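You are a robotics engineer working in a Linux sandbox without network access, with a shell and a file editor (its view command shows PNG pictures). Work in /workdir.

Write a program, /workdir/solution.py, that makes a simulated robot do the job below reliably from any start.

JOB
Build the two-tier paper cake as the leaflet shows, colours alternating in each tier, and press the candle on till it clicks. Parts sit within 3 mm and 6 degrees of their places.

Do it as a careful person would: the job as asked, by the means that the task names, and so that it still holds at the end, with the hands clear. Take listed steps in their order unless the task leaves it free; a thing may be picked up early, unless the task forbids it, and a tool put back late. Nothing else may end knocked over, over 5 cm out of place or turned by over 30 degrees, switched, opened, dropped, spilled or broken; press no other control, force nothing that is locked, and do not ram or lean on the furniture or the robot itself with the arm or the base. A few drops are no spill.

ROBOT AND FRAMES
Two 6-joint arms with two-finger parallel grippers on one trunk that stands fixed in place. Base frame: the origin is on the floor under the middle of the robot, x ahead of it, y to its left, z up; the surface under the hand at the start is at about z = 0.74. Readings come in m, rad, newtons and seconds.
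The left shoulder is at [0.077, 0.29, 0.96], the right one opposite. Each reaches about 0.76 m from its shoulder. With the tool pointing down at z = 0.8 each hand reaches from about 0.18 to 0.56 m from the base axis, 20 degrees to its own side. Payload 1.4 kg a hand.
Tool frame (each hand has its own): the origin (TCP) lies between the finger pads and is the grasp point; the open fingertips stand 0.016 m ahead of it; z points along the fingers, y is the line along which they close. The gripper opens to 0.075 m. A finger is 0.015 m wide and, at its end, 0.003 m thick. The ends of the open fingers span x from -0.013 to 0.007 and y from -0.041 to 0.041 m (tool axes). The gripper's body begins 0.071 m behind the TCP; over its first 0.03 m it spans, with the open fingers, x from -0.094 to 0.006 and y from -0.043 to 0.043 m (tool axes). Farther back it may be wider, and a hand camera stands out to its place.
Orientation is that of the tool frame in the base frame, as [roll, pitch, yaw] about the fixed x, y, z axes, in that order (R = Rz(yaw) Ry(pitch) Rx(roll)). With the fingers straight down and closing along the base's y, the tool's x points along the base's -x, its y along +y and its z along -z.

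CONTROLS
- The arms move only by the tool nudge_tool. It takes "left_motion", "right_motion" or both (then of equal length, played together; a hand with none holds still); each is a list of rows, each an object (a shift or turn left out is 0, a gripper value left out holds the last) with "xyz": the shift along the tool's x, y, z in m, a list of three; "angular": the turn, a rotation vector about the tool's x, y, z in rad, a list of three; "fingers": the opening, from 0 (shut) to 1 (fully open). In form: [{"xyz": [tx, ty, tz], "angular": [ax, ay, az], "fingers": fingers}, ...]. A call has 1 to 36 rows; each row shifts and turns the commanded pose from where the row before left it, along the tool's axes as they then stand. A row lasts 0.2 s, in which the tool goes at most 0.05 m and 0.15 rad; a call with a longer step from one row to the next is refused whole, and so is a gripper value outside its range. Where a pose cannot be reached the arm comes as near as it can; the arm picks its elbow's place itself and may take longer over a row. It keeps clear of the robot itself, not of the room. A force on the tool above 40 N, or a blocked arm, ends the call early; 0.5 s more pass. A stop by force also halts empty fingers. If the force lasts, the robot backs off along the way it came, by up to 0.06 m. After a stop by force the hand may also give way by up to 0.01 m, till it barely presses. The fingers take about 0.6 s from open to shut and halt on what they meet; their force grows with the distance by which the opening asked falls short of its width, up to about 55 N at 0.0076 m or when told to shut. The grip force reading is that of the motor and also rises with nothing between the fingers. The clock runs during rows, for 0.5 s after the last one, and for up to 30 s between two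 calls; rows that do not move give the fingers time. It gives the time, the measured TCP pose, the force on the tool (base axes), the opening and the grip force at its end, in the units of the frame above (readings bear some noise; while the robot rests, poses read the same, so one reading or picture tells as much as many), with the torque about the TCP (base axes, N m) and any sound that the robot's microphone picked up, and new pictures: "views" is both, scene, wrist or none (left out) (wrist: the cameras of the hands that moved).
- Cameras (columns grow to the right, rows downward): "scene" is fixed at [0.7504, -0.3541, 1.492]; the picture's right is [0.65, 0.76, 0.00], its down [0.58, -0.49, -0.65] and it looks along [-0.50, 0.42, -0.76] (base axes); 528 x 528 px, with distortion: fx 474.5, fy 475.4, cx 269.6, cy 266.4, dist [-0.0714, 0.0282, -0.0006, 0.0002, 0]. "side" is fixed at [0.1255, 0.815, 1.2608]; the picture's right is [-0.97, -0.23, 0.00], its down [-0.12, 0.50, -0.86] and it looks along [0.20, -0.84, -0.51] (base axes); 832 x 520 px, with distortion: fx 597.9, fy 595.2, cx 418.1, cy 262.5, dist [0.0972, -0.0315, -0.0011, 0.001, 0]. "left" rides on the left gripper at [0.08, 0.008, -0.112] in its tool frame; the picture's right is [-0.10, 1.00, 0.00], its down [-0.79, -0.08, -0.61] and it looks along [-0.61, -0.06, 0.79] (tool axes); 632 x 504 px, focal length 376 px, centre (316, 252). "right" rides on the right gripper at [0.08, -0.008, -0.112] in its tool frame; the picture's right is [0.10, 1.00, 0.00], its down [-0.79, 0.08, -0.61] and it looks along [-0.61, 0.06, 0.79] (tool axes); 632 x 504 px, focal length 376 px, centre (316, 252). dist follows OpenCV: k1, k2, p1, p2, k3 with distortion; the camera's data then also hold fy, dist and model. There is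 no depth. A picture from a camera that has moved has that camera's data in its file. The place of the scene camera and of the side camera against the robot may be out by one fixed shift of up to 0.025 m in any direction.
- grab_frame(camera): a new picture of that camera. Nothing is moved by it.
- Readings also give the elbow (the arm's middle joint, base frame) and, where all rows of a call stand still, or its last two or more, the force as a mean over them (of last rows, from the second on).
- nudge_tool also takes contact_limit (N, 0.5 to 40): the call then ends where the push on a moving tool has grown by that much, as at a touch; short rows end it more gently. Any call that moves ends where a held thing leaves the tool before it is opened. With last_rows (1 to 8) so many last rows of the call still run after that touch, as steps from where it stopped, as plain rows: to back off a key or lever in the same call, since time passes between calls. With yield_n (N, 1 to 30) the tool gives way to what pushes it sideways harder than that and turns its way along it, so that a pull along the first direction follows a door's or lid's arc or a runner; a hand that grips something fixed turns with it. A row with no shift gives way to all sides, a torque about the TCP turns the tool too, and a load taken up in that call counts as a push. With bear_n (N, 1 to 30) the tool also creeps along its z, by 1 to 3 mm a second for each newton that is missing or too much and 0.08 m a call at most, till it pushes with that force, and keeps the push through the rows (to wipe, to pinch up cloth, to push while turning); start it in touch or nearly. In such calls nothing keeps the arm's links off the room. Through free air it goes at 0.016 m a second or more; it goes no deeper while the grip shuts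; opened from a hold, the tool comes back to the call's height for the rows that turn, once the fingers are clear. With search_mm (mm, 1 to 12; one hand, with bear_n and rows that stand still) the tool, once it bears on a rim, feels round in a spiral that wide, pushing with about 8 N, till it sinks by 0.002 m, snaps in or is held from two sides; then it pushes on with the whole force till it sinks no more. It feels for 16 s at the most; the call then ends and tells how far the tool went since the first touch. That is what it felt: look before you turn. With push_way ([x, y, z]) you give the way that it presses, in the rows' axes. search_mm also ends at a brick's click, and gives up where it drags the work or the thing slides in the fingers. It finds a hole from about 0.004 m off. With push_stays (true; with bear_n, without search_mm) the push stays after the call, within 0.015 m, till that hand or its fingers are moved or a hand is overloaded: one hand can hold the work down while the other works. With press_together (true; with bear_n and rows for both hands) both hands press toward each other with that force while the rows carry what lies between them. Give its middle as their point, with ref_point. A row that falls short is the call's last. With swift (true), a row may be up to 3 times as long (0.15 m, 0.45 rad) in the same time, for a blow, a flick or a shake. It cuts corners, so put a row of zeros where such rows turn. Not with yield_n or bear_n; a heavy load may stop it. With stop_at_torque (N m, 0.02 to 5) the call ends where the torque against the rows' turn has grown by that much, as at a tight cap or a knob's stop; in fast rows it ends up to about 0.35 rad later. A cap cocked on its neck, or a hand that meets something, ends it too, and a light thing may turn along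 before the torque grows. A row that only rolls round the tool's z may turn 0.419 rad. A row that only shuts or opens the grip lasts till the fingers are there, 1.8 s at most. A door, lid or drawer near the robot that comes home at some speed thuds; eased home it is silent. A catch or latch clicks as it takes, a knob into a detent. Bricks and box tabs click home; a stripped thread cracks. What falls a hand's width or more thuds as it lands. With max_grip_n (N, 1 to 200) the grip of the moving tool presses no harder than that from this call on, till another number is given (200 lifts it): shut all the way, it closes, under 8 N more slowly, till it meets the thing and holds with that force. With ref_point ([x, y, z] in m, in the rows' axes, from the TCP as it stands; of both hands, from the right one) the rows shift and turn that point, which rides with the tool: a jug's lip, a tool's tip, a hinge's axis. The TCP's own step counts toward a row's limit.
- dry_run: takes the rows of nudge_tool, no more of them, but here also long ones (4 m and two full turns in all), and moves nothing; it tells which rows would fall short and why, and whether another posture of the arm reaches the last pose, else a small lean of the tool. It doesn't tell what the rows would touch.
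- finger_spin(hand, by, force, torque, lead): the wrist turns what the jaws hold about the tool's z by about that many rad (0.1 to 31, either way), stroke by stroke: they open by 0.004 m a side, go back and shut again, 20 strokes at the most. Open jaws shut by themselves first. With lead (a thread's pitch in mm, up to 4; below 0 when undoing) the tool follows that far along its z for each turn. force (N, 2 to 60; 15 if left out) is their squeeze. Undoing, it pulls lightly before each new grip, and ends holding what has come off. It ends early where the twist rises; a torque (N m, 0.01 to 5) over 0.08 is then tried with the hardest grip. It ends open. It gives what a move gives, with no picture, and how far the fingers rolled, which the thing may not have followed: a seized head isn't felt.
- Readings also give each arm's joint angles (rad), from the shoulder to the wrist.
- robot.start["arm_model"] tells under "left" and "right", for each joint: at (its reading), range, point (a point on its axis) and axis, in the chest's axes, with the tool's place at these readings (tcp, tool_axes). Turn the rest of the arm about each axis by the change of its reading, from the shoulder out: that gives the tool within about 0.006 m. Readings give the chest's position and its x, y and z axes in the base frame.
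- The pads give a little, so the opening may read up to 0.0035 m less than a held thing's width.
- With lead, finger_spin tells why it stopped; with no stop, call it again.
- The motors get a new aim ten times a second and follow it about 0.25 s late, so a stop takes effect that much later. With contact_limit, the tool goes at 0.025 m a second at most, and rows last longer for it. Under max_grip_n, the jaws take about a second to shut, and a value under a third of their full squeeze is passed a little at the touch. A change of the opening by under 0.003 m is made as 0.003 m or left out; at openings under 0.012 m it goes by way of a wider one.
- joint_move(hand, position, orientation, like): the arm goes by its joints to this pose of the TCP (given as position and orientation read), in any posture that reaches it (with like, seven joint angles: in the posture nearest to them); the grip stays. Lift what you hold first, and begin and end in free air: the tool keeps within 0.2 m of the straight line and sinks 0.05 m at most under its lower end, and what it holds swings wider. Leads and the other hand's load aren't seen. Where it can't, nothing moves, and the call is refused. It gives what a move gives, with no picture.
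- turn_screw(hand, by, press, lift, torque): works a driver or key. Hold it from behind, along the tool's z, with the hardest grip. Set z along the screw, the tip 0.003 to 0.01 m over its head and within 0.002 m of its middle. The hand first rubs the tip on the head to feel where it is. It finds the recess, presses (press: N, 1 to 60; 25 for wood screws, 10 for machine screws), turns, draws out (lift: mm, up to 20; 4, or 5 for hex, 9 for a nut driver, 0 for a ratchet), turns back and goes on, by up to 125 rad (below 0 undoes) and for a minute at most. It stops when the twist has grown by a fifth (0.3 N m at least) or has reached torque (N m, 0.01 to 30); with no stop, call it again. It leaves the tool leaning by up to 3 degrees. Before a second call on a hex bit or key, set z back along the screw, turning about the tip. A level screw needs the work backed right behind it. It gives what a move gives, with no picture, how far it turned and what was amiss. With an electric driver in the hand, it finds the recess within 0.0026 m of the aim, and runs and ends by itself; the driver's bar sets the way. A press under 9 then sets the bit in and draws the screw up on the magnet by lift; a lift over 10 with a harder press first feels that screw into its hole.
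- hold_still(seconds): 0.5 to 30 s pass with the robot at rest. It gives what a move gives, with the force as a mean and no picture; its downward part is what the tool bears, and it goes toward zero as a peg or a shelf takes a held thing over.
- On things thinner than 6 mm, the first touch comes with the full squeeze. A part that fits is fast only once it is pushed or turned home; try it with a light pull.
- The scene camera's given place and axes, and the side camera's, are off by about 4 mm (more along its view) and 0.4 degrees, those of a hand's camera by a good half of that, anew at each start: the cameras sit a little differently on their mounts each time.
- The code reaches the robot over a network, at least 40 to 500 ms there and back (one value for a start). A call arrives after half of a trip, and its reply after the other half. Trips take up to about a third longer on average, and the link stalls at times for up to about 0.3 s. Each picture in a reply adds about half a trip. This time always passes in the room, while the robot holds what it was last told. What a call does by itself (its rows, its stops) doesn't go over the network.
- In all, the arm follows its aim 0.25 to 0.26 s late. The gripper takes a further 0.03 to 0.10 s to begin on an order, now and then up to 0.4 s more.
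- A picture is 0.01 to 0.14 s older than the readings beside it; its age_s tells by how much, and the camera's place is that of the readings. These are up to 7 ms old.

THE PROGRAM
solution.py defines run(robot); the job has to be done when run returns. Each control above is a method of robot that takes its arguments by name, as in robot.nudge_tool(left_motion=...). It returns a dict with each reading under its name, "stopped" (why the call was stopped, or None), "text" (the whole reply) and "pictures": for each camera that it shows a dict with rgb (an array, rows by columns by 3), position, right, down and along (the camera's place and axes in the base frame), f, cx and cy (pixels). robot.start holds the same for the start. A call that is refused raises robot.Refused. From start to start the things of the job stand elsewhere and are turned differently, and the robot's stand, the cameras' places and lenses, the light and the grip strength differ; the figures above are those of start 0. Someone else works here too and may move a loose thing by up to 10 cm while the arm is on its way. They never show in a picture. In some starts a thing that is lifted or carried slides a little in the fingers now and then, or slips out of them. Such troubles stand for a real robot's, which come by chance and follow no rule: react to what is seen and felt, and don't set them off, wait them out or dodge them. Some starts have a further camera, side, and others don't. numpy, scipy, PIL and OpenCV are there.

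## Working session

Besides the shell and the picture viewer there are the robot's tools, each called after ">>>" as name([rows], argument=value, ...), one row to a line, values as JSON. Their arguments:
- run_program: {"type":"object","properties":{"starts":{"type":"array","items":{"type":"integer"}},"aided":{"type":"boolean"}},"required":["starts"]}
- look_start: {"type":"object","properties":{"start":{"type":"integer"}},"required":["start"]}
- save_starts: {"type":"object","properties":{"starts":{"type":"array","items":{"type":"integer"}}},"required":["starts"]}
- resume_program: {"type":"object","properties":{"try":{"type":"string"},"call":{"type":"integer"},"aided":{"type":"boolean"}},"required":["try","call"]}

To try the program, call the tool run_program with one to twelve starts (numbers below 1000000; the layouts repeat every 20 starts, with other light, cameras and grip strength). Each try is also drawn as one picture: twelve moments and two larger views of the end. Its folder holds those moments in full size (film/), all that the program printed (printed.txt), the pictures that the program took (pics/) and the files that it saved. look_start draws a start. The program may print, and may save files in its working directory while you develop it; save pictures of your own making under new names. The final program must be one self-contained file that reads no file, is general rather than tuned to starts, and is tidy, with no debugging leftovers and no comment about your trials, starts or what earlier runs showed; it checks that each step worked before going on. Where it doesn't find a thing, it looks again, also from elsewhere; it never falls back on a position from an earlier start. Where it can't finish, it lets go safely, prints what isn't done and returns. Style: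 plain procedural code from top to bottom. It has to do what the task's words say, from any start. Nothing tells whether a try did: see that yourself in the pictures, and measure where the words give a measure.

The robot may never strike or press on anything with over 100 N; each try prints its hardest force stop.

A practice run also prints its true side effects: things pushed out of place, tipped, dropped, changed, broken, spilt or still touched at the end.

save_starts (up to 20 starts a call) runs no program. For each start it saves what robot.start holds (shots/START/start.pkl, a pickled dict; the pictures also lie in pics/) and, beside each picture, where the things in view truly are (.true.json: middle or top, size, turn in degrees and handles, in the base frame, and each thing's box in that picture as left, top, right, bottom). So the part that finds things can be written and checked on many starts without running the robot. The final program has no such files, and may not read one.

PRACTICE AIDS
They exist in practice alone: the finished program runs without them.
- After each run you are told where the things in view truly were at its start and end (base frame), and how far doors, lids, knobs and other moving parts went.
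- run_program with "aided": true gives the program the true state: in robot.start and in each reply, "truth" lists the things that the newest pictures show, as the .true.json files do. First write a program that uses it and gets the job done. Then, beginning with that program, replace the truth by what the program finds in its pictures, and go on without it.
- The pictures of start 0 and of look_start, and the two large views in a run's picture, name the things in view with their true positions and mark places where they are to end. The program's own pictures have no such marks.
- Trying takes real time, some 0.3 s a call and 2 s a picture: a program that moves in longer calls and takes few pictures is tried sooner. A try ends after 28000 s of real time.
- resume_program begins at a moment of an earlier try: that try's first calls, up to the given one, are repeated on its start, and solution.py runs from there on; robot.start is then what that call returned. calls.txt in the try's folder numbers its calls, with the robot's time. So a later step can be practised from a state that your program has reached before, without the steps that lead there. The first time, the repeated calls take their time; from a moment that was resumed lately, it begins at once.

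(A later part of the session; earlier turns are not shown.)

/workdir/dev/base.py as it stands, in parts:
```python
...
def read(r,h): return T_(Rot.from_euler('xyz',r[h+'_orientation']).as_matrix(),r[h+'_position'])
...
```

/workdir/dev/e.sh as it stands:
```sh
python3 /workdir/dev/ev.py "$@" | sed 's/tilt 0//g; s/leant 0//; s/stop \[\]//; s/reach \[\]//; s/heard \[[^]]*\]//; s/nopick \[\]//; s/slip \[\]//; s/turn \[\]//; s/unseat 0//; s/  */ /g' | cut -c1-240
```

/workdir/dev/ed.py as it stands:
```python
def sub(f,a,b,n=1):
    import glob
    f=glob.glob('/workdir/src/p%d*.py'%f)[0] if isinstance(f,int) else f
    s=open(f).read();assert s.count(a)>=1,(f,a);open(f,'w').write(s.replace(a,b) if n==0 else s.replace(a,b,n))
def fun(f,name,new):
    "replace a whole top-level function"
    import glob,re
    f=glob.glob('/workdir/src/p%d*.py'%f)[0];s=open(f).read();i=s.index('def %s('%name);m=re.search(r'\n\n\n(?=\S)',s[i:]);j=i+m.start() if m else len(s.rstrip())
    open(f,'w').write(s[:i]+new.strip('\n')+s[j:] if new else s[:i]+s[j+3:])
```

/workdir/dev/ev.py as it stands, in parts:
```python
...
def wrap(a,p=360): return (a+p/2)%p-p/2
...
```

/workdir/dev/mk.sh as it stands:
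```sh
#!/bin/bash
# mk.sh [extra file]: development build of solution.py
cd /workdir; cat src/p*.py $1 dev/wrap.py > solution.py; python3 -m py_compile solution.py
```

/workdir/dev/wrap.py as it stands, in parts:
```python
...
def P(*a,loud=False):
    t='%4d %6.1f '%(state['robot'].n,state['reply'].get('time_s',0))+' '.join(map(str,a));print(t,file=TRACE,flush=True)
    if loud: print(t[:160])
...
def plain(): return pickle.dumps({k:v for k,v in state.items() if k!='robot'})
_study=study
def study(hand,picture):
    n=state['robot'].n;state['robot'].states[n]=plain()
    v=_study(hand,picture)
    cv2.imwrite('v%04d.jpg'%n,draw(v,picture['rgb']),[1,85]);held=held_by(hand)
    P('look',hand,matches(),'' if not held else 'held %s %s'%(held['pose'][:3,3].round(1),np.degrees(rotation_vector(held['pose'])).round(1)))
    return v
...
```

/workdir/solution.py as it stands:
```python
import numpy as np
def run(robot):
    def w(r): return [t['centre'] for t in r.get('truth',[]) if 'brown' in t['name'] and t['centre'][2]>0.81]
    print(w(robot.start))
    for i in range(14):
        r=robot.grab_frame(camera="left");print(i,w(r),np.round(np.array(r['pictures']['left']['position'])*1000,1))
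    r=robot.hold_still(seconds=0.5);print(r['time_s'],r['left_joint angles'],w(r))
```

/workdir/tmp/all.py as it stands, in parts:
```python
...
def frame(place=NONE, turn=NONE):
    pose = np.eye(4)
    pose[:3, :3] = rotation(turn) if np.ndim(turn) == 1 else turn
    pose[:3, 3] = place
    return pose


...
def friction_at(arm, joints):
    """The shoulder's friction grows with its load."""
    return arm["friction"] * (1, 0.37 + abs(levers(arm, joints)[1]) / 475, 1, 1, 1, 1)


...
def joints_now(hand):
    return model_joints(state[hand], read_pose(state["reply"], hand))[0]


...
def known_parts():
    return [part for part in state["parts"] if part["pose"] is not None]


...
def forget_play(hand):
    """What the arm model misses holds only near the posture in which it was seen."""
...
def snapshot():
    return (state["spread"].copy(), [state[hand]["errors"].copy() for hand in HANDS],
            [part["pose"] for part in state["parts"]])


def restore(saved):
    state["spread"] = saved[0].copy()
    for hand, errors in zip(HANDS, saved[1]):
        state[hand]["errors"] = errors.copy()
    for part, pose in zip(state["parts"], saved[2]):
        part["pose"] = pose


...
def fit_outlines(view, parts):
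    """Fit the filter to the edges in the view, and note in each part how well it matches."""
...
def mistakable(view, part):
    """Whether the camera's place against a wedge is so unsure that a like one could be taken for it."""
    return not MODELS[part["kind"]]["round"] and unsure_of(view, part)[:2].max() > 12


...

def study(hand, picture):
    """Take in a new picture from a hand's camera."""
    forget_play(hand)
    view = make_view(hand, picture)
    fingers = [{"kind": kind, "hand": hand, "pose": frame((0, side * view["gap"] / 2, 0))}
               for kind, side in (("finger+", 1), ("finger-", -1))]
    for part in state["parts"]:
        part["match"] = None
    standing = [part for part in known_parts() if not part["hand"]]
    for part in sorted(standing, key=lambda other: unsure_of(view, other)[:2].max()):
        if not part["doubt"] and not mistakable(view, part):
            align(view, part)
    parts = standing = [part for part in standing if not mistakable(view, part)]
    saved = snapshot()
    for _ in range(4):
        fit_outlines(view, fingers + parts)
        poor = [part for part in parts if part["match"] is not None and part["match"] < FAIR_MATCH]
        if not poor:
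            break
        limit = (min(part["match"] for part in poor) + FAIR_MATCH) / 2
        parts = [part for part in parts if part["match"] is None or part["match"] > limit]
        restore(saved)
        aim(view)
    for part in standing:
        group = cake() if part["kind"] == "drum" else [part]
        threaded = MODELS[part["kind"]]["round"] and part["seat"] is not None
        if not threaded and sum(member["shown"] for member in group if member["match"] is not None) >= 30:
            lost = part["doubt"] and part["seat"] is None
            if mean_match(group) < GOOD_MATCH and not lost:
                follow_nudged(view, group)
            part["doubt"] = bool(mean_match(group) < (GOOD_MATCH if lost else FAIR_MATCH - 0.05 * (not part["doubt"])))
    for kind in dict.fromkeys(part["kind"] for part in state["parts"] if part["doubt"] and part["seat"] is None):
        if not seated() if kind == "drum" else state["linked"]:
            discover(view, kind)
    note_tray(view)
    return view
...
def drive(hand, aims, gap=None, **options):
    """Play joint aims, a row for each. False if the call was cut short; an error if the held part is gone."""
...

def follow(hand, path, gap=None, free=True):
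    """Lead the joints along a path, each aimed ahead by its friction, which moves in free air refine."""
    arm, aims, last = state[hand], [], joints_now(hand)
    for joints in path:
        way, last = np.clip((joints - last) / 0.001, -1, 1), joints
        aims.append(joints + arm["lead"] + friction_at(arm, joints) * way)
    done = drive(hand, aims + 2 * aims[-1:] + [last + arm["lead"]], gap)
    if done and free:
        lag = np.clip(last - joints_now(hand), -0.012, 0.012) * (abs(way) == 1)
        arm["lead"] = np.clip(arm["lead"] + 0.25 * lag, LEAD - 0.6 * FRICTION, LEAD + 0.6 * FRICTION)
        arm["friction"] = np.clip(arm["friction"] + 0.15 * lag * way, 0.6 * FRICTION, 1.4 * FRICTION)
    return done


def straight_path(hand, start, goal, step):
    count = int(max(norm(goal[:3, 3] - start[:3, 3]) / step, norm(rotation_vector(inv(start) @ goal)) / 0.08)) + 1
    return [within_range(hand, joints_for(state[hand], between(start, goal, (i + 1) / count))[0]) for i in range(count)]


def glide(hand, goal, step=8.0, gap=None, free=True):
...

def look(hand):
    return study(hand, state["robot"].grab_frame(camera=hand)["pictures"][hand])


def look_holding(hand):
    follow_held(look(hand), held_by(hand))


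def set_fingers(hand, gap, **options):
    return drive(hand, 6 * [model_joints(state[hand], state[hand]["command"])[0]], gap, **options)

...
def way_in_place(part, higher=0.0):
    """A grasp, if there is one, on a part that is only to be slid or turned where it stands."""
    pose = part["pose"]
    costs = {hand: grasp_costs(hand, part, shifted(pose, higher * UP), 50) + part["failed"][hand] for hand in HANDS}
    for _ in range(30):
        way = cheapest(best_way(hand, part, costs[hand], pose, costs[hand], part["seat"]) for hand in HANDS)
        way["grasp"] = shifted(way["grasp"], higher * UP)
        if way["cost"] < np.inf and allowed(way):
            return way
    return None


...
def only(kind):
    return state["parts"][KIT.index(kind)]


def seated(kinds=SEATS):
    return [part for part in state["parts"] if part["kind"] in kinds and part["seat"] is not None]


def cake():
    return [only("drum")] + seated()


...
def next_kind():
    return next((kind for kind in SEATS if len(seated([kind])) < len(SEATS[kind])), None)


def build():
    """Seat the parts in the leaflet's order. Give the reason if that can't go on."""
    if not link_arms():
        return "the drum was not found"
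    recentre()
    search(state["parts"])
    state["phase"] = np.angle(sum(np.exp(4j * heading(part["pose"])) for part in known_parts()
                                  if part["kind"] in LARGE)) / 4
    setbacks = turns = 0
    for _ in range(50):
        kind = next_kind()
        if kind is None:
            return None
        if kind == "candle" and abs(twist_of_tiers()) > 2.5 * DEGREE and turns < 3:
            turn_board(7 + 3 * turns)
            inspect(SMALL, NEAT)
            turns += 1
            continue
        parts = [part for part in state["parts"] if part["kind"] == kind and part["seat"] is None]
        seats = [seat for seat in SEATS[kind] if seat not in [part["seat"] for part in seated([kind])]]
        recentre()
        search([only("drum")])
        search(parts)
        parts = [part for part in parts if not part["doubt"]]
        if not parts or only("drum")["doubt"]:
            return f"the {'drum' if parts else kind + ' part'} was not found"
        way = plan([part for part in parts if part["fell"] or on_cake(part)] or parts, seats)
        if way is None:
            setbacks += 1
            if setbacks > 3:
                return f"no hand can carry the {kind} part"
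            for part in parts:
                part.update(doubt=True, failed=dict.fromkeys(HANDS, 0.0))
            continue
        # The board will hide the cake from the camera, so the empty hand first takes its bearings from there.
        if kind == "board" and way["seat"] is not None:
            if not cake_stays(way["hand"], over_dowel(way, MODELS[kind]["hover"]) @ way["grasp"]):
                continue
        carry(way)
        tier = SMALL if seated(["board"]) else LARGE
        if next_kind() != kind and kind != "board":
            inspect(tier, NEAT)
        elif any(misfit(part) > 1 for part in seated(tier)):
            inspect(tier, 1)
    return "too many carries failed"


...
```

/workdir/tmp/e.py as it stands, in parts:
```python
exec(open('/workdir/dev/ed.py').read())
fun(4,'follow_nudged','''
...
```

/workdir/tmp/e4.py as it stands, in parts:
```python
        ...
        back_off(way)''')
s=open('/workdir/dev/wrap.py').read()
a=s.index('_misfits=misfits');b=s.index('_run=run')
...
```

```bash
cd /workdir && rm -rf tmp/src_v8 && cp -r src tmp/src_v8 && grep -n "PLAN\|PICK\|UNSEAT\|slipped" runs/035_start294/trace.txt | cut -c1-130 | sed -n '20,75p'; cat dev/ev.py
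```

```text
466: 590 1417.2 PICK False gap 34.8 0.0
502: 639 1538.5 PLAN right brown#5 seat None lean -18 spin 15 cost 4.01 cpu 8.9
505: 642 1555.7 PICK False gap 34.8 0.1
541: 691 1673.3 PLAN right brown#5 seat None lean 18 spin 210 cost 4.50 cpu 9.4
544: 694 1690.4 PICK False gap 34.8 0.1
580: 743 1809.6 PLAN left brown#5 seat None lean 0 spin 330 cost 4.52 cpu 9.0
584: 748 1830.1 PICK False gap 34.8 0.1
619: 794 1939.7 PLAN right brown#5 seat None lean -18 spin 15 cost 5.00 cpu 8.1
622: 797 1955.8 PICK False gap 34.8 0.0
658: 846 2070.7 PLAN left brown#5 seat None lean 9 spin 180 cost 5.26 cpu 8.1
662: 850 2088.5 PICK False gap 34.8 0.1
697: 896 2198.0 PLAN left brown#5 seat None lean 0 spin 345 cost 5.48 cpu 8.1
701: 902 2219.0 PICK False gap 35.9 0.0
736: 948 2327.9 PLAN right brown#5 seat None lean 18 spin 210 cost 5.53 cpu 8.0
739: 951 2343.5 PICK False gap 34.8 0.0
775:1000 2458.7 PLAN right brown#5 seat None lean 0 spin 75 cost 5.77 cpu 7.8
778:1004 2477.7 PICK False gap 34.8 0.1
814:1054 2598.2 PLAN left brown#5 seat None lean 0 spin 135 cost 6.22 cpu 8.0
818:1058 2617.5 PICK False gap 34.8 0.1
853:1104 2727.1 PLAN left brown#5 seat None lean 0 spin 330 cost 6.56 cpu 8.1
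857:1108 2746.1 PICK False gap 33.0 0.1
892:1154 2854.0 PLAN right brown#5 seat None lean 9 spin 210 cost 6.55 cpu 8.4
895:1157 2870.1 PICK False gap 34.8 0.2
931:1206 2987.6 PLAN right brown#5 seat None lean -18 spin 30 cost 6.58 cpu 8.4
934:1209 3004.4 PICK False gap 34.8 0.0
970:1258 3119.5 PLAN left brown#5 seat None lean 9 spin 195 cost 7.25 cpu 8.5
974:1263 3138.2 PICK False gap 33.0 0.1
1009:1309 3250.1 PLAN right brown#5 seat None lean -18 spin 30 cost 7.55 cpu 9.7
1012:1312 3268.3 PICK False gap 34.8 0.0
1048:1361 3387.2 PLAN right brown#5 seat None lean 9 spin 210 cost 7.59 cpu 8.3
1051:1364 3403.1 PICK False gap 34.8 0.1
1087:1413 3520.2 PLAN left brown#5 seat None lean 0 spin 345 cost 7.72 cpu 8.5
1091:1419 3541.7 PICK False gap 33.0 0.0
1126:1465 3652.8 PLAN left brown#5 seat None lean 0 spin 135 cost 8.01 cpu 9.1
1130:1470 3673.6 PICK False gap 33.2 0.1
1165:1516 3787.6 PLAN right brown#5 seat None lean -18 spin 30 cost 8.55 cpu 9.3
1168:1519 3805.4 PICK False gap 34.8 0.1
1204:1568 3925.7 PLAN right brown#5 seat None lean 9 spin 210 cost 8.59 cpu 8.6
1207:1571 3942.1 PICK False gap 34.8 0.0
1243:1620 4061.7 PLAN left brown#5 seat None lean 0 spin 330 cost 8.73 cpu 8.5
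1247:1624 4081.3 PICK False gap 33.0 0.2
1282:1670 4193.1 PLAN left brown#5 seat None lean 0 spin 135 cost 9.06 cpu 9.2
1286:1675 4214.1 PICK False gap 34.5 0.0
1321:1721 4327.5 PLAN right brown#5 seat None lean -18 spin 30 cost 9.55 cpu 9.1
1324:1724 4344.9 PICK False gap 34.8 0.1
1360:1773 4464.8 PLAN right brown#5 seat None lean 9 spin 210 cost 9.57 cpu 9.2
1363:1776 4481.7 PICK False gap 34.8 0.0
1399:1825 4603.1 PLAN left brown#5 seat None lean 0 spin 330 cost 9.75 cpu 8.9
1403:1830 4623.4 PICK False gap 35.6 0.1
1438:1876 4733.2 PLAN left brown#5 seat None lean 9 spin 180 cost 10.07 cpu 9.1
1442:1880 4752.1 PICK False gap 34.5 0.0
1477:1926 4863.4 PLAN right brown#5 seat None lean -18 spin 30 cost 10.56 cpu 8.2
1480:1929 4880.0 PICK False gap 34.8 0.0
1516:1978 4998.7 PLAN right brown#5 seat None lean 9 spin 210 cost 10.54 cpu 8.8
1519:1981 5015.3 PICK False gap 34.8 0.1
1555:2030 5137.8 PLAN left brown#5 seat None lean 0 spin 330 cost 10.85 cpu 9.1
# ev.py runs... : summary of aided runs
import pickle,sys,re,numpy as np,glob
def wrap(a,p=360): return (a+p/2)%p-p/2
def judge(T):
    D=[t for t in T if 'drum' in t['name']];out='';ph=[]
    if not D: return 'no drum'
    for nm,n,r,z in (('large',8,49.5,784),('small',6,31.7,824)):
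        W=[t for t in T if t['name'].startswith(nm) and 'wedge' in t['name']];c=np.array(D[0]['centre'][:2])*1e3
        on=[t for t in W if np.hypot(*(np.array(t['centre'][:2])*1e3-c))<70]
        if not on: out+=' %s none'%nm;continue
        p=np.array([t['centre'] for t in on])*1e3-[*c,z];a=np.degrees(np.arctan2(p[:,1],p[:,0]));second=np.array([('brown' in t['name'] or 'white' in t['name']) for t in on])
        b=a-second*360/n;f=np.degrees(np.angle(np.exp(1j*np.radians(b)*n/2).sum()))/(n/2);s=a-wrap(b-f,720/n);ph.append(f)
        e=np.linalg.norm(p-np.c_[r*np.cos(np.radians(s)),r*np.sin(np.radians(s)),0*s],axis=1);y=wrap(np.array([t['yaw'] for t in on])-s)
        out+=' %s %d/%d max %.1fmm %.1fdeg tilt %d'%(nm,len(on),n,e.max(),abs(y).max(),max(t['tilt'] for t in on))
    if len(ph)==2: out+=' phase %.1f'%wrap(ph[1]-ph[0],30)
    return out
if __name__=='__main__':
  for d in sum((sorted(glob.glob('/workdir/runs/%s*'%a)) for a in sys.argv[1:]),[]):
    tr=open(d+'/trace.txt').read();L=pickle.load(open(d+'/log.pkl','rb'));T=[r['truth'] for n,_,r in L if n=='grab_frame' and r.get('truth')]
    print(d.split('/')[-1],judge(T[-1]) if T else '','| plans',tr.count('PLAN'),'relay',tr.count('seat None'),'insp',tr.count('INSPECT'),'trim',tr.count('TRIM'),'unseat',tr.count('UNSEATED'),'turn',re.findall(r'TURN(?:ED)? (\S+)',tr),'leant',tr.count('leant'),'nopick',re.findall(r'(\d+) +\S+ PICK False',tr),'slip',re.findall(r'(\d+) +\S+ !!.*left the tool',tr),'stop',re.findall(r'(\d+) +\S+ !! \S+ stopped.*(?:blocked|force)',tr),'reach',re.findall(r'(\d+) +\S+ !!.*out of reach',tr),'heard',re.findall(r'(\d+) +\S+ !!.*heard: ([^\']*)',tr),'est %.1f/%.1f'%tuple(np.array(re.findall(r':([\d.]+)/([\d.]+)',re.findall(r'SEATED .*',tr)[-1]),float).max(0)),re.findall(r'misfits(.*)',tr)[-1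],open(d+'/printed.txt').read().split('\n')[-3].replace('The cake is built and the candle is on.','OK'))
```

```bash
cd /workdir && cat > tmp/e1.py <<'E'
exec(open('/workdir/dev/ed.py').read())
fun(5,'follow','''
def follow(hand, path, gap=None, free=True):
    """Lead the joints along a path, each aimed ahead by its friction, which moves in free air refine.

    The elbow goes down slowly: driven faster than it would sink, it hangs in its backlash, unseen by the readings.
    """
    arm, aims, last = state[hand], [], joints_now(hand)
    for joints in path:
        way = np.clip((joints - last) / 0.001, -1, 1)
        steps = np.linspace(last, joints, int(max(joints[2] - last[2], 0) / 0.06) + 2)[1:]
        aims += list(steps + arm["lead"] + friction_at(arm, joints) * way)
        last = joints
    done = drive(hand, aims + 2 * aims[-1:] + [last + arm["lead"]], gap)
    if done and free:
        lag = np.clip(last - joints_now(hand), -0.012, 0.012) * (abs(way) == 1)
        arm["lead"] = np.clip(arm["lead"] + 0.25 * lag, LEAD - 0.6 * FRICTION, LEAD + 0.6 * FRICTION)
        arm["friction"] = np.clip(arm["friction"] + 0.15 * lag * way, 0.6 * FRICTION, 1.4 * FRICTION)
    return done
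''')
fun(5,'look','''
def look(hand):
    """Take in a picture. If nothing in it is in its place, first let the arm come to rest."""
    robot = state["robot"]
    view = study(hand, robot.grab_frame(camera=hand)["pictures"][hand], False)
    if view is None:
        state["reply"] = robot.hold_still(seconds=1.5)
        view = study(hand, robot.grab_frame(camera=hand)["pictures"][hand])
    return view
''')
sub(4,'''def study(hand, picture):
    """Take in a new picture from a hand's camera."""
    forget_play(hand)
''','''def fit_in_place(view, parts):
    """Fit the fingers and those of the parts that turn out to be where the filter has them."""
    fingers = [{"kind": kind, "hand": view["hand"], "pose": frame((0, side * view["gap"] / 2, 0))}
               for kind, side in (("finger+", 1), ("finger-", -1))]
    saved = snapshot()
    for _ in range(4):
        fit_outlines(view, fingers + parts)
        poor = [part for part in parts if part["match"] is not None and part["match"] < FAIR_MATCH]
        if not poor:
            break
        limit = (min(part["match"] for part in poor) + FAIR_MATCH) / 2
        parts = [part for part in parts if part["match"] is None or part["match"] > limit]
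        restore(saved)
        aim(view)


def fixed(part):
    """Whether a part can move only with the whole cake: it is on the dowel or under the board."""
    return part["seat"] is not None and part["kind"] not in SMALL and only("board")["seat"] is not None


def study(hand, picture, at_rest=True):
    """Take in a new picture from a hand's camera. None if it fits nowhere and the arm may not be at rest."""
    forget_play(hand)
''')
sub(4,'''    fingers = [{"kind": kind, "hand": hand, "pose": frame((0, side * view["gap"] / 2, 0))}
               for kind, side in (("finger+", 1), ("finger-", -1))]
    for part in state["parts"]:
        part["match"] = None
    standing = [part for part in known_parts() if not part["hand"]]
''','''    for part in state["parts"]:
        part["match"] = None
    standing, saved = [part for part in known_parts() if not part["hand"]], snapshot()
''')
sub(4,'''    parts = standing = [part for part in standing if not mistakable(view, part)]
    saved = snapshot()
    for _ in range(4):
        fit_outlines(view, fingers + parts)
        poor = [part for part in parts if part["match"] is not None and part["match"] < FAIR_MATCH]
        if not poor:
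            break
        limit = (min(part["match"] for part in poor) + FAIR_MATCH) / 2
        parts = [part for part in parts if part["match"] is None or part["match"] > limit]
        restore(saved)
        aim(view)
    for part in standing:
        group = cake() if part["kind"] == "drum" else [part]
        threaded = MODELS[part["kind"]]["round"] and part["seat"] is not None
        if not threaded and sum(member["shown"] for member in group if member["match"] is not None) >= 30:
''','''    standing = [part for part in standing if not mistakable(view, part)]
    fit_in_place(view, standing)
    matches = [part["match"] for part in standing if part["match"] is not None and not part["doubt"]]
    if not at_rest and len(matches) > 1 and max(matches) < FAIR_MATCH:
        restore(saved)
        return None
    for part in standing:
        group = cake() if part["kind"] == "drum" else [part]
        if not fixed(part) and sum(member["shown"] for member in group if member["match"] is not None) >= 30:
''')
sub(7,'''    setbacks = turns = 0
    for _ in range(50):
        kind = next_kind()
        if kind is None:
            return None
''','''    most = tries = turns = 0
    while next_kind():
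        kind, tries = next_kind(), 1 if len(seated()) > most else tries + 1
        most = max(most, len(seated()))
        if tries > 10:
            return f"the {kind} part could not be set in its place"
''')
sub(7,'''            setbacks += 1
            if setbacks > 3:
                return f"no hand can carry the {kind} part"
''','')
sub(7,'''    return "too many carries failed"
''','''    return None
''')
sub('/workdir/dev/wrap.py','''def study(hand,picture):
    n=state['robot'].n;state['robot'].states[n]=plain()
    v=_study(hand,picture)
''','''def study(hand,picture,*a):
    n=state['robot'].n;state['robot'].states[n]=plain()
    v=_study(hand,picture,*a)
    if v is None: P('RELOOK');return None
''')
sub('/workdir/dev/ev.py',''''leant',tr.count('leant'),''',''''relook',re.findall(r'(\\d+) +\\S+ RELOOK',tr),''')
sub('/workdir/dev/e.sh','s/leant 0//;','s/relook \\[\\]//;')
E
python3 tmp/e1.py && bash dev/mk.sh && for d in runs/0[0-2]* ; do rm -rf $d/pics $d/v*.jpg; done; df -h . | tail -1
```

```text
/dev/vda        252G   33G   50G  40% /
```

>>> run_program(starts=[310,311,312,313,314,315,316,317,318,319,320,321], aided=true)

```text
start 310: the program ran to its end; ended at 1334 s after 542 calls; force stops 0; side effects: none; picture: runs/038_start310/film.png
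truly, at the start (base frame, m): gold cake drum middle [0.385, 0.097, 0.804], turned -90.0 degrees; large pink cake wedge middle [0.265, 0.265, 0.772], turned 0.0 degrees; large brown cake wedge middle [0.269, 0.345, 0.772], turned 180.0 degrees; large pink cake wedge middle [0.364, 0.345, 0.772], turned 0.0 degrees; large brown cake wedge middle [0.266, 0.425, 0.772], turned 0.0 degrees; large pink cake wedge middle [0.367, 0.425, 0.772], turned 180.0 degrees; large brown cake wedge middle [0.367, 0.265, 0.772], turned 180.0 degrees; large pink cake wedge middle [0.461, 0.264, 0.772], turned 0.0 degrees; large brown cake wedge middle [0.465, 0.344, 0.772], turned 180.0 degrees; small tier board middle [0.432, -0.203, 0.778], turned -90.0 degrees; small yellow cake wedge middle [0.261, -0.075, 0.768], turned 9.0 degrees; small white cake wedge middle [0.261, -0.155, 0.768], turned -7.0 degrees; small yellow cake wedge middle [0.331, -0.075, 0.768], turned -11.0 degrees; small white cake wedge middle [0.261, -0.235, 0.768], turned 6.0 degrees; small yellow cake wedge middle [0.331, -0.236, 0.768], turned 12.0 degrees; small white cake wedge middle [0.331, -0.155, 0.768], turned -4.0 degrees
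truly, at the end (base frame, m): gold cake drum middle [0.385, 0.097, 0.804], turned -90.0 degrees; large pink cake wedge middle [0.384, 0.146, 0.784], turned 91.0 degrees; large brown cake wedge middle [0.42, 0.063, 0.784], turned -45.0 degrees; large pink cake wedge middle [0.385, 0.048, 0.784], turned -89.0 degrees; large brown cake wedge middle [0.42, 0.131, 0.784], turned 45.0 degrees; large pink cake wedge middle [0.335, 0.096, 0.784], turned -180.0 degrees; large brown cake wedge middle [0.348, 0.132, 0.784], turned 136.0 degrees; large pink cake wedge middle [0.434, 0.097, 0.784], turned 0.0 degrees; large brown cake wedge middle [0.35, 0.061, 0.784], turned -134.0 degrees; small tier board middle [0.384, 0.097, 0.823], turned 2.0 degrees; small yellow cake wedge middle [0.411, 0.112, 0.824], turned 29.0 degrees; small white cake wedge middle [0.411, 0.081, 0.824], turned -30.0 degrees; small yellow cake wedge middle [0.384, 0.065, 0.824], turned -90.0 degrees; small white cake wedge middle [0.357, 0.081, 0.824], turned -150.0 degrees; small yellow cake wedge middle [0.357, 0.112, 0.824], turned 149.0 degrees; small white cake wedge middle [0.383, 0.128, 0.824], turned 89.0 degrees
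The cake is built and the candle is on.
calls 542 cpu 126

start 311: the simulator could not run this start; take another

start 312: the program ran to its end; ended at 1187 s after 539 calls; force stops 0; side effects: none; picture: runs/038_start312/film.png
truly, at the start (base frame, m): gold cake drum middle [0.447, 0.093, 0.804], turned -90.0 degrees; large pink cake wedge middle [0.327, 0.261, 0.772], turned 0.0 degrees; large brown cake wedge middle [0.33, 0.341, 0.772], turned -180.0 degrees; large pink cake wedge middle [0.425, 0.341, 0.772], turned 0.0 degrees; large brown cake wedge middle [0.326, 0.421, 0.772], turned 0.0 degrees; large pink cake wedge middle [0.428, 0.421, 0.772], turned -180.0 degrees; large brown cake wedge middle [0.428, 0.261, 0.772], turned -180.0 degrees; large pink cake wedge middle [0.523, 0.261, 0.772], turned 0.0 degrees; large brown cake wedge middle [0.526, 0.341, 0.772], turned -180.0 degrees; small tier board middle [0.519, -0.245, 0.777], turned -32.0 degrees; small yellow cake wedge middle [0.325, -0.08, 0.768], turned 9.0 degrees; small white cake wedge middle [0.325, -0.159, 0.768], turned -7.0 degrees; small yellow cake wedge middle [0.395, -0.078, 0.768], turned -11.0 degrees; small white cake wedge middle [0.326, -0.24, 0.768], turned 6.0 degrees; small yellow cake wedge middle [0.396, -0.24, 0.768], turned 12.0 degrees; small white cake wedge middle [0.395, -0.159, 0.768], turned -4.0 degrees
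truly, at the end (base frame, m): gold cake drum middle [0.447, 0.093, 0.804], turned -90.0 degrees; large pink cake wedge middle [0.446, 0.044, 0.784], turned -89.0 degrees; large brown cake wedge middle [0.482, 0.058, 0.784], turned -44.0 degrees; large pink cake wedge middle [0.496, 0.094, 0.784], turned 0.0 degrees; large brown cake wedge middle [0.412, 0.058, 0.784], turned -134.0 degrees; large pink cake wedge middle [0.398, 0.094, 0.784], turned -180.0 degrees; large brown cake wedge middle [0.411, 0.129, 0.784], turned 135.0 degrees; large pink cake wedge middle [0.447, 0.142, 0.784], turned 90.0 degrees; large brown cake wedge middle [0.482, 0.128, 0.784], turned 45.0 degrees; small tier board middle [0.447, 0.093, 0.823], turned 74.0 degrees; small yellow cake wedge middle [0.447, 0.062, 0.824], turned -89.0 degrees; small white cake wedge middle [0.446, 0.124, 0.824], turned 91.0 degrees; small yellow cake wedge middle [0.474, 0.11, 0.824], turned 30.0 degrees; small white cake wedge middle [0.421, 0.077, 0.824], turned -149.0 degrees; small yellow cake wedge middle [0.419, 0.107, 0.824], turned 151.0 degrees; small white cake wedge middle [0.474, 0.078, 0.824], turned -30.0 degrees
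The cake is built and the candle is on.
calls 539 cpu 122

start 313: the simulator could not run this start; take another

start 314: the program ran to its end; ended at 1208 s after 609 calls; force stops 0; side effects: none; picture: runs/038_start314/film.png
truly, at the start (base frame, m): gold cake drum middle [0.505, 0.076, 0.804], turned -90.0 degrees; large pink cake wedge middle [0.386, 0.245, 0.772], turned 0.0 degrees; large brown cake wedge middle [0.39, 0.325, 0.772], turned 180.0 degrees; large pink cake wedge middle [0.485, 0.324, 0.772], turned 0.0 degrees; large brown cake wedge middle [0.387, 0.405, 0.772], turned 0.0 degrees; large pink cake wedge middle [0.488, 0.404, 0.772], turned 180.0 degrees; large brown cake wedge middle [0.488, 0.244, 0.772], turned 180.0 degrees; large pink cake wedge middle [0.582, 0.244, 0.772], turned 0.0 degrees; large brown cake wedge middle [0.586, 0.324, 0.772], turned 180.0 degrees; small tier board middle [0.552, -0.224, 0.778], turned -90.0 degrees; small yellow cake wedge middle [0.381, -0.096, 0.768], turned 9.0 degrees; small white cake wedge middle [0.381, -0.175, 0.768], turned -7.0 degrees; small yellow cake wedge middle [0.451, -0.095, 0.768], turned -11.0 degrees; small white cake wedge middle [0.381, -0.255, 0.768], turned 6.0 degrees; small yellow cake wedge middle [0.451, -0.256, 0.768], turned 12.0 degrees; small white cake wedge middle [0.451, -0.175, 0.768], turned -4.0 degrees
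truly, at the end (base frame, m): gold cake drum middle [0.505, 0.076, 0.804], turned -90.0 degrees; large pink cake wedge middle [0.504, 0.126, 0.784], turned 91.0 degrees; large brown cake wedge middle [0.539, 0.112, 0.784], turned 46.0 degrees; large pink cake wedge middle [0.456, 0.076, 0.784], turned -180.0 degrees; large brown cake wedge middle [0.539, 0.041, 0.784], turned -45.0 degrees; large pink cake wedge middle [0.504, 0.027, 0.784], turned -90.0 degrees; large brown cake wedge middle [0.47, 0.041, 0.784], turned -135.0 degrees; large pink cake wedge middle [0.555, 0.077, 0.784], turned 0.0 degrees; large brown cake wedge middle [0.47, 0.112, 0.784], turned 135.0 degrees; small tier board middle [0.505, 0.076, 0.823], turned -61.0 degrees; small yellow cake wedge middle [0.532, 0.092, 0.824], turned 32.0 degrees; small white cake wedge middle [0.504, 0.107, 0.824], turned 89.0 degrees; small yellow cake wedge middle [0.505, 0.044, 0.824], turned -89.0 degrees; small white cake wedge middle [0.477, 0.061, 0.824], turned -150.0 degrees; small yellow cake wedge middle [0.477, 0.092, 0.824], turned 149.0 degrees; small white cake wedge middle [0.532, 0.06, 0.824], turned -29.0 degrees
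The cake is built and the candle is on.
calls 609 cpu 129

start 315: the program ran to its end; ended at 1181 s after 605 calls; force stops 0; side effects: none; picture: runs/038_start315/film.png
truly, at the start (base frame, m): gold cake drum middle [0.493, 0.062, 0.804], turned -91.0 degrees; large pink cake wedge middle [0.375, 0.231, 0.772], turned -1.0 degrees; large brown cake wedge middle [0.379, 0.311, 0.772], turned 179.0 degrees; large pink cake wedge middle [0.474, 0.311, 0.772], turned -1.0 degrees; large brown cake wedge middle [0.376, 0.391, 0.772], turned -1.0 degrees; large pink cake wedge middle [0.477, 0.39, 0.772], turned 179.0 degrees; large brown cake wedge middle [0.476, 0.23, 0.772], turned 179.0 degrees; large pink cake wedge middle [0.571, 0.23, 0.772], turned -1.0 degrees; large brown cake wedge middle [0.575, 0.31, 0.772], turned 179.0 degrees; small tier board middle [0.559, -0.225, 0.778], turned -71.0 degrees; small yellow cake wedge middle [0.369, -0.109, 0.768], turned 8.0 degrees; small white cake wedge middle [0.368, -0.188, 0.768], turned -8.0 degrees; small yellow cake wedge middle [0.439, -0.109, 0.768], turned -12.0 degrees; small white cake wedge middle [0.367, -0.269, 0.768], turned 5.0 degrees; small yellow cake wedge middle [0.437, -0.27, 0.768], turned 11.0 degrees; small white cake wedge middle [0.438, -0.189, 0.768], turned -5.0 degrees
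truly, at the end (base frame, m): gold cake drum middle [0.493, 0.062, 0.804], turned -91.0 degrees; large pink cake wedge middle [0.493, 0.112, 0.784], turned 90.0 degrees; large brown cake wedge middle [0.529, 0.097, 0.784], turned 45.0 degrees; large pink cake wedge middle [0.493, 0.012, 0.784], turned -90.0 degrees; large brown cake wedge middle [0.528, 0.028, 0.784], turned -45.0 degrees; large pink cake wedge middle [0.444, 0.063, 0.784], turned 179.0 degrees; large brown cake wedge middle [0.457, 0.098, 0.784], turned 135.0 degrees; large pink cake wedge middle [0.543, 0.062, 0.784], turned 0.0 degrees; large brown cake wedge middle [0.458, 0.027, 0.784], turned -134.0 degrees; small tier board middle [0.493, 0.063, 0.823], turned -26.0 degrees; small yellow cake wedge middle [0.52, 0.079, 0.824], turned 31.0 degrees; small white cake wedge middle [0.492, 0.094, 0.824], turned 91.0 degrees; small yellow cake wedge middle [0.493, 0.032, 0.824], turned -88.0 degrees; small white cake wedge middle [0.466, 0.046, 0.824], turned -148.0 degrees; small yellow cake wedge middle [0.466, 0.077, 0.824], turned 151.0 degrees; small white cake wedge middle [0.52, 0.047, 0.824], turned -28.0 degrees
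The cake is built and the candle is on.
calls 605 cpu 126

start 316: the program did not end by itself; ended at 774 s after 433 calls; force stops 0; side effects: cake up3 is still touched; picture: runs/038_start316/film.png
truly, at the start (base frame, m): gold cake drum middle [0.391, 0.13, 0.804], turned -90.0 degrees; large pink cake wedge middle [0.271, 0.297, 0.772], turned 0.0 degrees; large brown cake wedge middle [0.273, 0.377, 0.772], turned -180.0 degrees; large pink cake wedge middle [0.368, 0.378, 0.772], turned 0.0 degrees; large brown cake wedge middle [0.27, 0.457, 0.772], turned 0.0 degrees; large pink cake wedge middle [0.371, 0.458, 0.772], turned -180.0 degrees; large brown cake wedge middle [0.372, 0.298, 0.772], turned -180.0 degrees; large pink cake wedge middle [0.467, 0.299, 0.772], turned 0.0 degrees; large brown cake wedge middle [0.469, 0.379, 0.772], turned -180.0 degrees; small tier board middle [0.44, -0.134, 0.778], turned 88.0 degrees; small yellow cake wedge middle [0.27, -0.043, 0.768], turned 9.0 degrees; small white cake wedge middle [0.27, -0.122, 0.768], turned -7.0 degrees; small yellow cake wedge middle [0.34, -0.042, 0.768], turned -11.0 degrees; small white cake wedge middle [0.271, -0.203, 0.768], turned 6.0 degrees; small yellow cake wedge middle [0.341, -0.203, 0.768], turned 12.0 degrees; small white cake wedge middle [0.34, -0.122, 0.768], turned -4.0 degrees
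truly, at the end (base frame, m): gold cake drum middle [0.391, 0.13, 0.804], turned -90.0 degrees; large pink cake wedge middle [0.392, 0.08, 0.784], turned -89.0 degrees; large brown cake wedge middle [0.426, 0.165, 0.784], turned 45.0 degrees; large pink cake wedge middle [0.441, 0.13, 0.784], turned 0.0 degrees; large brown cake wedge middle [0.426, 0.096, 0.784], turned -45.0 degrees; large pink cake wedge middle [0.392, 0.179, 0.784], turned 90.0 degrees; large brown cake wedge middle [0.357, 0.094, 0.784], turned -134.0 degrees; large pink cake wedge middle [0.342, 0.13, 0.784], turned -180.0 degrees; large brown cake wedge middle [0.356, 0.166, 0.784], turned 135.0 degrees; small tier board middle [0.391, 0.129, 0.823], turned 43.0 degrees; small yellow cake wedge middle [0.363, 0.145, 0.824], turned 151.0 degrees; small white cake wedge middle [0.39, 0.161, 0.824], turned 91.0 degrees; small yellow cake wedge middle [0.418, 0.146, 0.824], turned 30.0 degrees; small white cake wedge middle [0.354, 0.107, 0.863], turned -150.0 degrees; small yellow cake wedge middle [0.391, 0.098, 0.824], turned -89.0 degrees; small white cake wedge middle [0.34, -0.122, 0.768], turned -4.0 degrees

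start 317: the program ran to its end; ended at 1047 s after 523 calls; force stops 0; side effects: none; picture: runs/038_start317/film.png
truly, at the start (base frame, m): gold cake drum middle [0.4, 0.119, 0.804], turned -92.0 degrees; large pink cake wedge middle [0.285, 0.291, 0.772], turned -2.0 degrees; large brown cake wedge middle [0.291, 0.371, 0.772], turned 178.0 degrees; large pink cake wedge middle [0.386, 0.368, 0.772], turned -2.0 degrees; large brown cake wedge middle [0.29, 0.451, 0.772], turned -2.0 degrees; large pink cake wedge middle [0.392, 0.448, 0.772], turned 178.0 degrees; large brown cake wedge middle [0.387, 0.288, 0.772], turned 178.0 degrees; large pink cake wedge middle [0.481, 0.285, 0.772], turned -2.0 degrees; large brown cake wedge middle [0.487, 0.365, 0.772], turned 178.0 degrees; small tier board middle [0.465, -0.207, 0.778], turned 68.0 degrees; small yellow cake wedge middle [0.271, -0.049, 0.768], turned 7.0 degrees; small white cake wedge middle [0.269, -0.128, 0.768], turned -9.0 degrees; small yellow cake wedge middle [0.341, -0.05, 0.768], turned -13.0 degrees; small white cake wedge middle [0.266, -0.209, 0.768], turned 4.0 degrees; small yellow cake wedge middle [0.336, -0.211, 0.768], turned 10.0 degrees; small white cake wedge middle [0.339, -0.131, 0.768], turned -6.0 degrees
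truly, at the end (base frame, m): gold cake drum middle [0.4, 0.119, 0.804], turned -92.0 degrees; large pink cake wedge middle [0.398, 0.07, 0.784], turned -92.0 degrees; large brown cake wedge middle [0.435, 0.154, 0.784], turned 43.0 degrees; large pink cake wedge middle [0.449, 0.117, 0.784], turned -2.0 degrees; large brown cake wedge middle [0.433, 0.083, 0.784], turned -47.0 degrees; large pink cake wedge middle [0.351, 0.121, 0.784], turned 178.0 degrees; large brown cake wedge middle [0.363, 0.085, 0.784], turned -137.0 degrees; large pink cake wedge middle [0.4, 0.169, 0.784], turned 87.0 degrees; large brown cake wedge middle [0.365, 0.156, 0.784], turned 133.0 degrees; small tier board middle [0.4, 0.119, 0.823], turned 158.0 degrees; small yellow cake wedge middle [0.373, 0.135, 0.824], turned 150.0 degrees; small white cake wedge middle [0.4, 0.15, 0.824], turned 90.0 degrees; small yellow cake wedge middle [0.427, 0.136, 0.824], turned 28.0 degrees; small white cake wedge middle [0.374, 0.103, 0.824], turned -151.0 degrees; small yellow cake wedge middle [0.399, 0.087, 0.824], turned -91.0 degrees; small white cake wedge middle [0.428, 0.104, 0.824], turned -31.0 degrees
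The cake is built and the candle is on.
calls 523 cpu 120

start 318: the program ran to its end; ended at 1047 s after 546 calls; force stops 0; side effects: none; picture: runs/038_start318/film.png
truly, at the start (base frame, m): gold cake drum middle [0.388, 0.094, 0.804], turned -88.0 degrees; large pink cake wedge middle [0.261, 0.256, 0.772], turned 2.0 degrees; large brown cake wedge middle [0.261, 0.336, 0.772], turned -178.0 degrees; large pink cake wedge middle [0.356, 0.34, 0.772], turned 2.0 degrees; large brown cake wedge middle [0.255, 0.416, 0.772], turned 2.0 degrees; large pink cake wedge middle [0.356, 0.421, 0.772], turned -178.0 degrees; large brown cake wedge middle [0.363, 0.261, 0.772], turned -178.0 degrees; large pink cake wedge middle [0.457, 0.265, 0.772], turned 2.0 degrees; large brown cake wedge middle [0.457, 0.345, 0.772], turned -178.0 degrees; small tier board middle [0.449, -0.204, 0.778], turned -88.0 degrees; small yellow cake wedge middle [0.273, -0.084, 0.768], turned 11.0 degrees; small white cake wedge middle [0.276, -0.163, 0.768], turned -5.0 degrees; small yellow cake wedge middle [0.343, -0.08, 0.768], turned -9.0 degrees; small white cake wedge middle [0.279, -0.244, 0.768], turned 8.0 degrees; small yellow cake wedge middle [0.349, -0.241, 0.768], turned 14.0 degrees; small white cake wedge middle [0.346, -0.16, 0.768], turned -2.0 degrees
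truly, at the end (base frame, m): gold cake drum middle [0.388, 0.094, 0.804], turned -88.0 degrees; large pink cake wedge middle [0.384, 0.142, 0.784], turned 93.0 degrees; large brown cake wedge middle [0.35, 0.127, 0.784], turned 138.0 degrees; large pink cake wedge middle [0.438, 0.097, 0.784], turned 3.0 degrees; large brown cake wedge middle [0.354, 0.058, 0.784], turned -132.0 degrees; large pink cake wedge middle [0.338, 0.091, 0.784], turned -177.0 degrees; large brown cake wedge middle [0.424, 0.06, 0.784], turned -42.0 degrees; large pink cake wedge middle [0.39, 0.043, 0.784], turned -87.0 degrees; large brown cake wedge middle [0.42, 0.13, 0.784], turned 49.0 degrees; small tier board middle [0.388, 0.093, 0.823], turned -12.0 degrees; small yellow cake wedge middle [0.39, 0.062, 0.824], turned -87.0 degrees; small white cake wedge middle [0.415, 0.079, 0.824], turned -26.0 degrees; small yellow cake wedge middle [0.413, 0.11, 0.824], turned 33.0 degrees; small white cake wedge middle [0.362, 0.075, 0.824], turned -146.0 degrees; small yellow cake wedge middle [0.359, 0.106, 0.824], turned 153.0 degrees; small white cake wedge middle [0.384, 0.124, 0.824], turned 93.0 degrees
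The cake is built and the candle is on.
calls 546 cpu 121

start 319: the program ran to its end; ended at 1458 s after 617 calls; force stops 0; side effects: none; picture: runs/038_start319/film.png
truly, at the start (base frame, m): gold cake drum middle [0.512, 0.069, 0.804], turned 102.0 degrees; large pink cake wedge middle [0.436, 0.242, 0.772], turned -2.0 degrees; large brown cake wedge middle [0.442, 0.321, 0.772], turned 178.0 degrees; large pink cake wedge middle [0.537, 0.318, 0.772], turned -2.0 degrees; large brown cake wedge middle [0.442, 0.401, 0.772], turned -2.0 degrees; large pink cake wedge middle [0.543, 0.398, 0.772], turned 178.0 degrees; large brown cake wedge middle [0.537, 0.238, 0.772], turned 178.0 degrees; large pink cake wedge middle [0.632, 0.235, 0.772], turned -2.0 degrees; large brown cake wedge middle [0.638, 0.314, 0.772], turned 178.0 degrees; small tier board middle [0.587, -0.232, 0.778], turned -92.0 degrees; small yellow cake wedge middle [0.42, -0.099, 0.768], turned 7.0 degrees; small white cake wedge middle [0.418, -0.178, 0.768], turned -9.0 degrees; small yellow cake wedge middle [0.49, -0.1, 0.768], turned -13.0 degrees; small white cake wedge middle [0.415, -0.258, 0.768], turned 4.0 degrees; small yellow cake wedge middle [0.485, -0.261, 0.768], turned 10.0 degrees; small white cake wedge middle [0.487, -0.18, 0.768], turned -6.0 degrees
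truly, at the end (base frame, m): gold cake drum middle [0.512, 0.069, 0.804], turned 102.0 degrees; large pink cake wedge middle [0.513, 0.118, 0.784], turned 88.0 degrees; large brown cake wedge middle [0.548, 0.103, 0.784], turned 43.0 degrees; large pink cake wedge middle [0.509, 0.02, 0.784], turned -93.0 degrees; large brown cake wedge middle [0.546, 0.033, 0.784], turned -48.0 degrees; large pink cake wedge middle [0.463, 0.071, 0.784], turned 178.0 degrees; large brown cake wedge middle [0.478, 0.106, 0.784], turned 133.0 degrees; large pink cake wedge middle [0.562, 0.067, 0.784], turned -2.0 degrees; large brown cake wedge middle [0.475, 0.036, 0.784], turned -137.0 degrees; small tier board middle [0.512, 0.069, 0.823], turned -48.0 degrees; small yellow cake wedge middle [0.54, 0.085, 0.824], turned 28.0 degrees; small white cake wedge middle [0.513, 0.1, 0.824], turned 89.0 degrees; small yellow cake wedge middle [0.512, 0.037, 0.824], turned -92.0 degrees; small white cake wedge middle [0.484, 0.053, 0.824], turned -151.0 degrees; small yellow cake wedge middle [0.484, 0.085, 0.824], turned 149.0 degrees; small white cake wedge middle [0.539, 0.052, 0.824], turned -31.0 degrees
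The cake is built and the candle is on.
calls 617 cpu 135

start 320: the simulator could not run this start; take another

start 321: the simulator could not run this start; take another
```

```bash
cd /workdir; ls runs | tail -12; ls runs/038_start316 | grep -v '^v0'; tail -3 runs/038_start316/printed.txt runs/038_start316/trace.txt runs/038_start316/calls.txt | cut -c1-200; free -m; ps aux --sort=-rss | head -6 | cut -c1-160; dmesg 2>/dev/null | tail -3
```

```text
038_start310
038_start311
038_start312
038_start313
038_start314
038_start315
038_start316
038_start317
038_start318
038_start319
038_start320
038_start321
calls.txt
film
film.png
pics
printed.txt
solution.py
trace.txt
               total        used        free      shared  buff/cache   available
Mem:            3984         416        2582          13        1251        3568
Swap:              0           0           0
USER       PID %CPU %MEM    VSZ   RSS TTY      STAT START   TIME COMMAND
root         1  0.7  0.3  68692 15904 ?        S<Ll 01:02   4:37 /process_api --firecracker-init --addr 0.0.0.0:2024 --max-ws-buffer-size 32768 --block-local-co
agent    14410  0.0  0.1   7112  4232 ?        R    11:32   0:00 ps aux --sort=-rss
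agent    14399  0.0  0.0   6080  3332 ?        S    11:32   0:00 bash /dev/fd/3
agent      444  0.0  0.0   6080  3328 ?        Ss   01:02   0:00 bash /dev/fd/3tail: option used in invalid context -- 3
```

```bash
cd /workdir && for f in printed.txt trace.txt calls.txt; do tail -n 3 runs/038_start316/$f | cut -c1-200; done; ls runs/038_start311 runs/038_start321 | head -20; for s in 311 313 320 321; do tail -n 2 runs/038_start$s/trace.txt 2>/dev/null | cut -c1-160; done; ls -la --time-style=full-iso runs/038_start31*/solution.py runs/038_start32*/solution.py runs/038*/trace.txt | awk '{print $7,$9}' | cut -c1-8,19-
```

```text
 431  771.6 look right 1:0.71 3:0.73 4:0.75 5:0.63 6:0.83 8:0.62 9:0.64 10:0.75 11:0.63 12:0.64 14:0.70 held [ 19.8 -25.6  53.7] [ 65.5 159.1   4.9]
 432  774.0 glide z894 [ 0.5 -0.1 -0.7 -0.   0.1 -0.1] F [0.9, 1.8, 0.8] gap 18.6
 433  774.0 look right 1:0.64 4:0.77 5:0.60 6:0.84 8:0.67 9:0.64 10:0.77 11:0.61 12:0.66 14:0.68 held [ 19.3 -25.7  59.3] [ 66.2 159.5   4.6]
431 771.6 s grab_frame
432 774.0 s nudge_tool
433 774.1 s grab_frame
runs/038_start311:
pics
printed.txt
solution.py
trace.txt
v0000.jpg
v0009.jpg
v0012.jpg
v0017.jpg
v0020.jpg
v0023.jpg
v0025.jpg
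v0027.jpg
v0032.jpg
v0034.jpg
v0037.jpg
v0042.jpg
v0047.jpg
v0052.jpg
v0055.jpg
 474  897.7 look right 1:0.77 3:0.78 4:0.69 6:0.62 7:0.72 8:0.62 9:0.70 10:0.78 11:0.67 12:0.67 13:0.71 
 474  897.7 SEATED 1:0.4/0.2 2:0.5/0.2 3:0.1/0.2 4:0.2/0.3 5:1.0/0.2 6:1.0/0.1 7:0.5/0.1 8:0.8/0.2 9:0.4/0.0 10:0.9/0.6 11:1.1/0.5 12:0.6/0.7 13:0.6/0.0 misfits
 463  978.9 look left 1:0.70? 2:0.66? 3:0.73 6:0.70 7:0.72 9:0.82 10:0.70 15:0.78 
 463  978.9 SEATED 1:0.5/0.8 2:1.8/0.2 3:0.5/0.4 4:1.0/0.4 5:0.8/0.4 6:0.6/1.0 7:0.7/0.4 8:0.6/0.9 9:0.6/0.0 10:0.6/1.1 11:0.9/0.5 misfits [1, 2]
 393  820.1 look left  
 395  833.4 travel left [286. 446. 888.] [ 1.7  0.9 -2.   0.1 -0.1  0.1] q [-0.61  0.28  1.91  1.07  1.59  0.24]
 459  845.4 look left 1:0.76 4:0.76 7:0.72 8:0.76 9:0.78 10:0.70 11:0.74 12:0.70 13:0.75 14:0.77 16:0.68 
 459  845.4 SEATED 1:0.8/0.1 2:0.6/0.1 3:0.8/0.2 4:0.6/0.2 5:0.7/0.2 6:1.1/0.2 7:0.4/0.3 8:1.1/0.3 9:0.5/0.2 10:0.6/3.2 11:0.3/1.3 12:0.5/0.5 13:1.2/1.9 14:1.2/
11:06:54 runs/038_start310/solution.py
11:29:20 runs/038_start310/trace.txt
11:06:54 runs/038_start311/solution.py
11:19:55 runs/038_start311/trace.txt
11:07:13 runs/038_start312/solution.py
11:29:05 runs/038_start312/trace.txt
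11:07:10 runs/038_start313/solution.py
11:19:48 runs/038_start313/trace.txt
11:06:53 runs/038_start314/solution.py
11:29:11 runs/038_start314/trace.txt
11:06:53 runs/038_start315/solution.py
11:28:50 runs/038_start315/trace.txt
11:07:30 runs/038_start316/solution.py
11:16:35 runs/038_start316/trace.txt
11:07:14 runs/038_start317/solution.py
11:28:16 runs/038_start317/trace.txt
11:07:26 runs/038_start318/solution.py
11:28:29 runs/038_start318/trace.txt
11:07:31 runs/038_start319/solution.py
11:31:23 runs/038_start319/trace.txt
11:07:11 runs/038_start320/solution.py
11:19:54 runs/038_start320/trace.txt
11:07:29 runs/038_start321/solution.py
11:19:53 runs/038_start321/trace.txt
```

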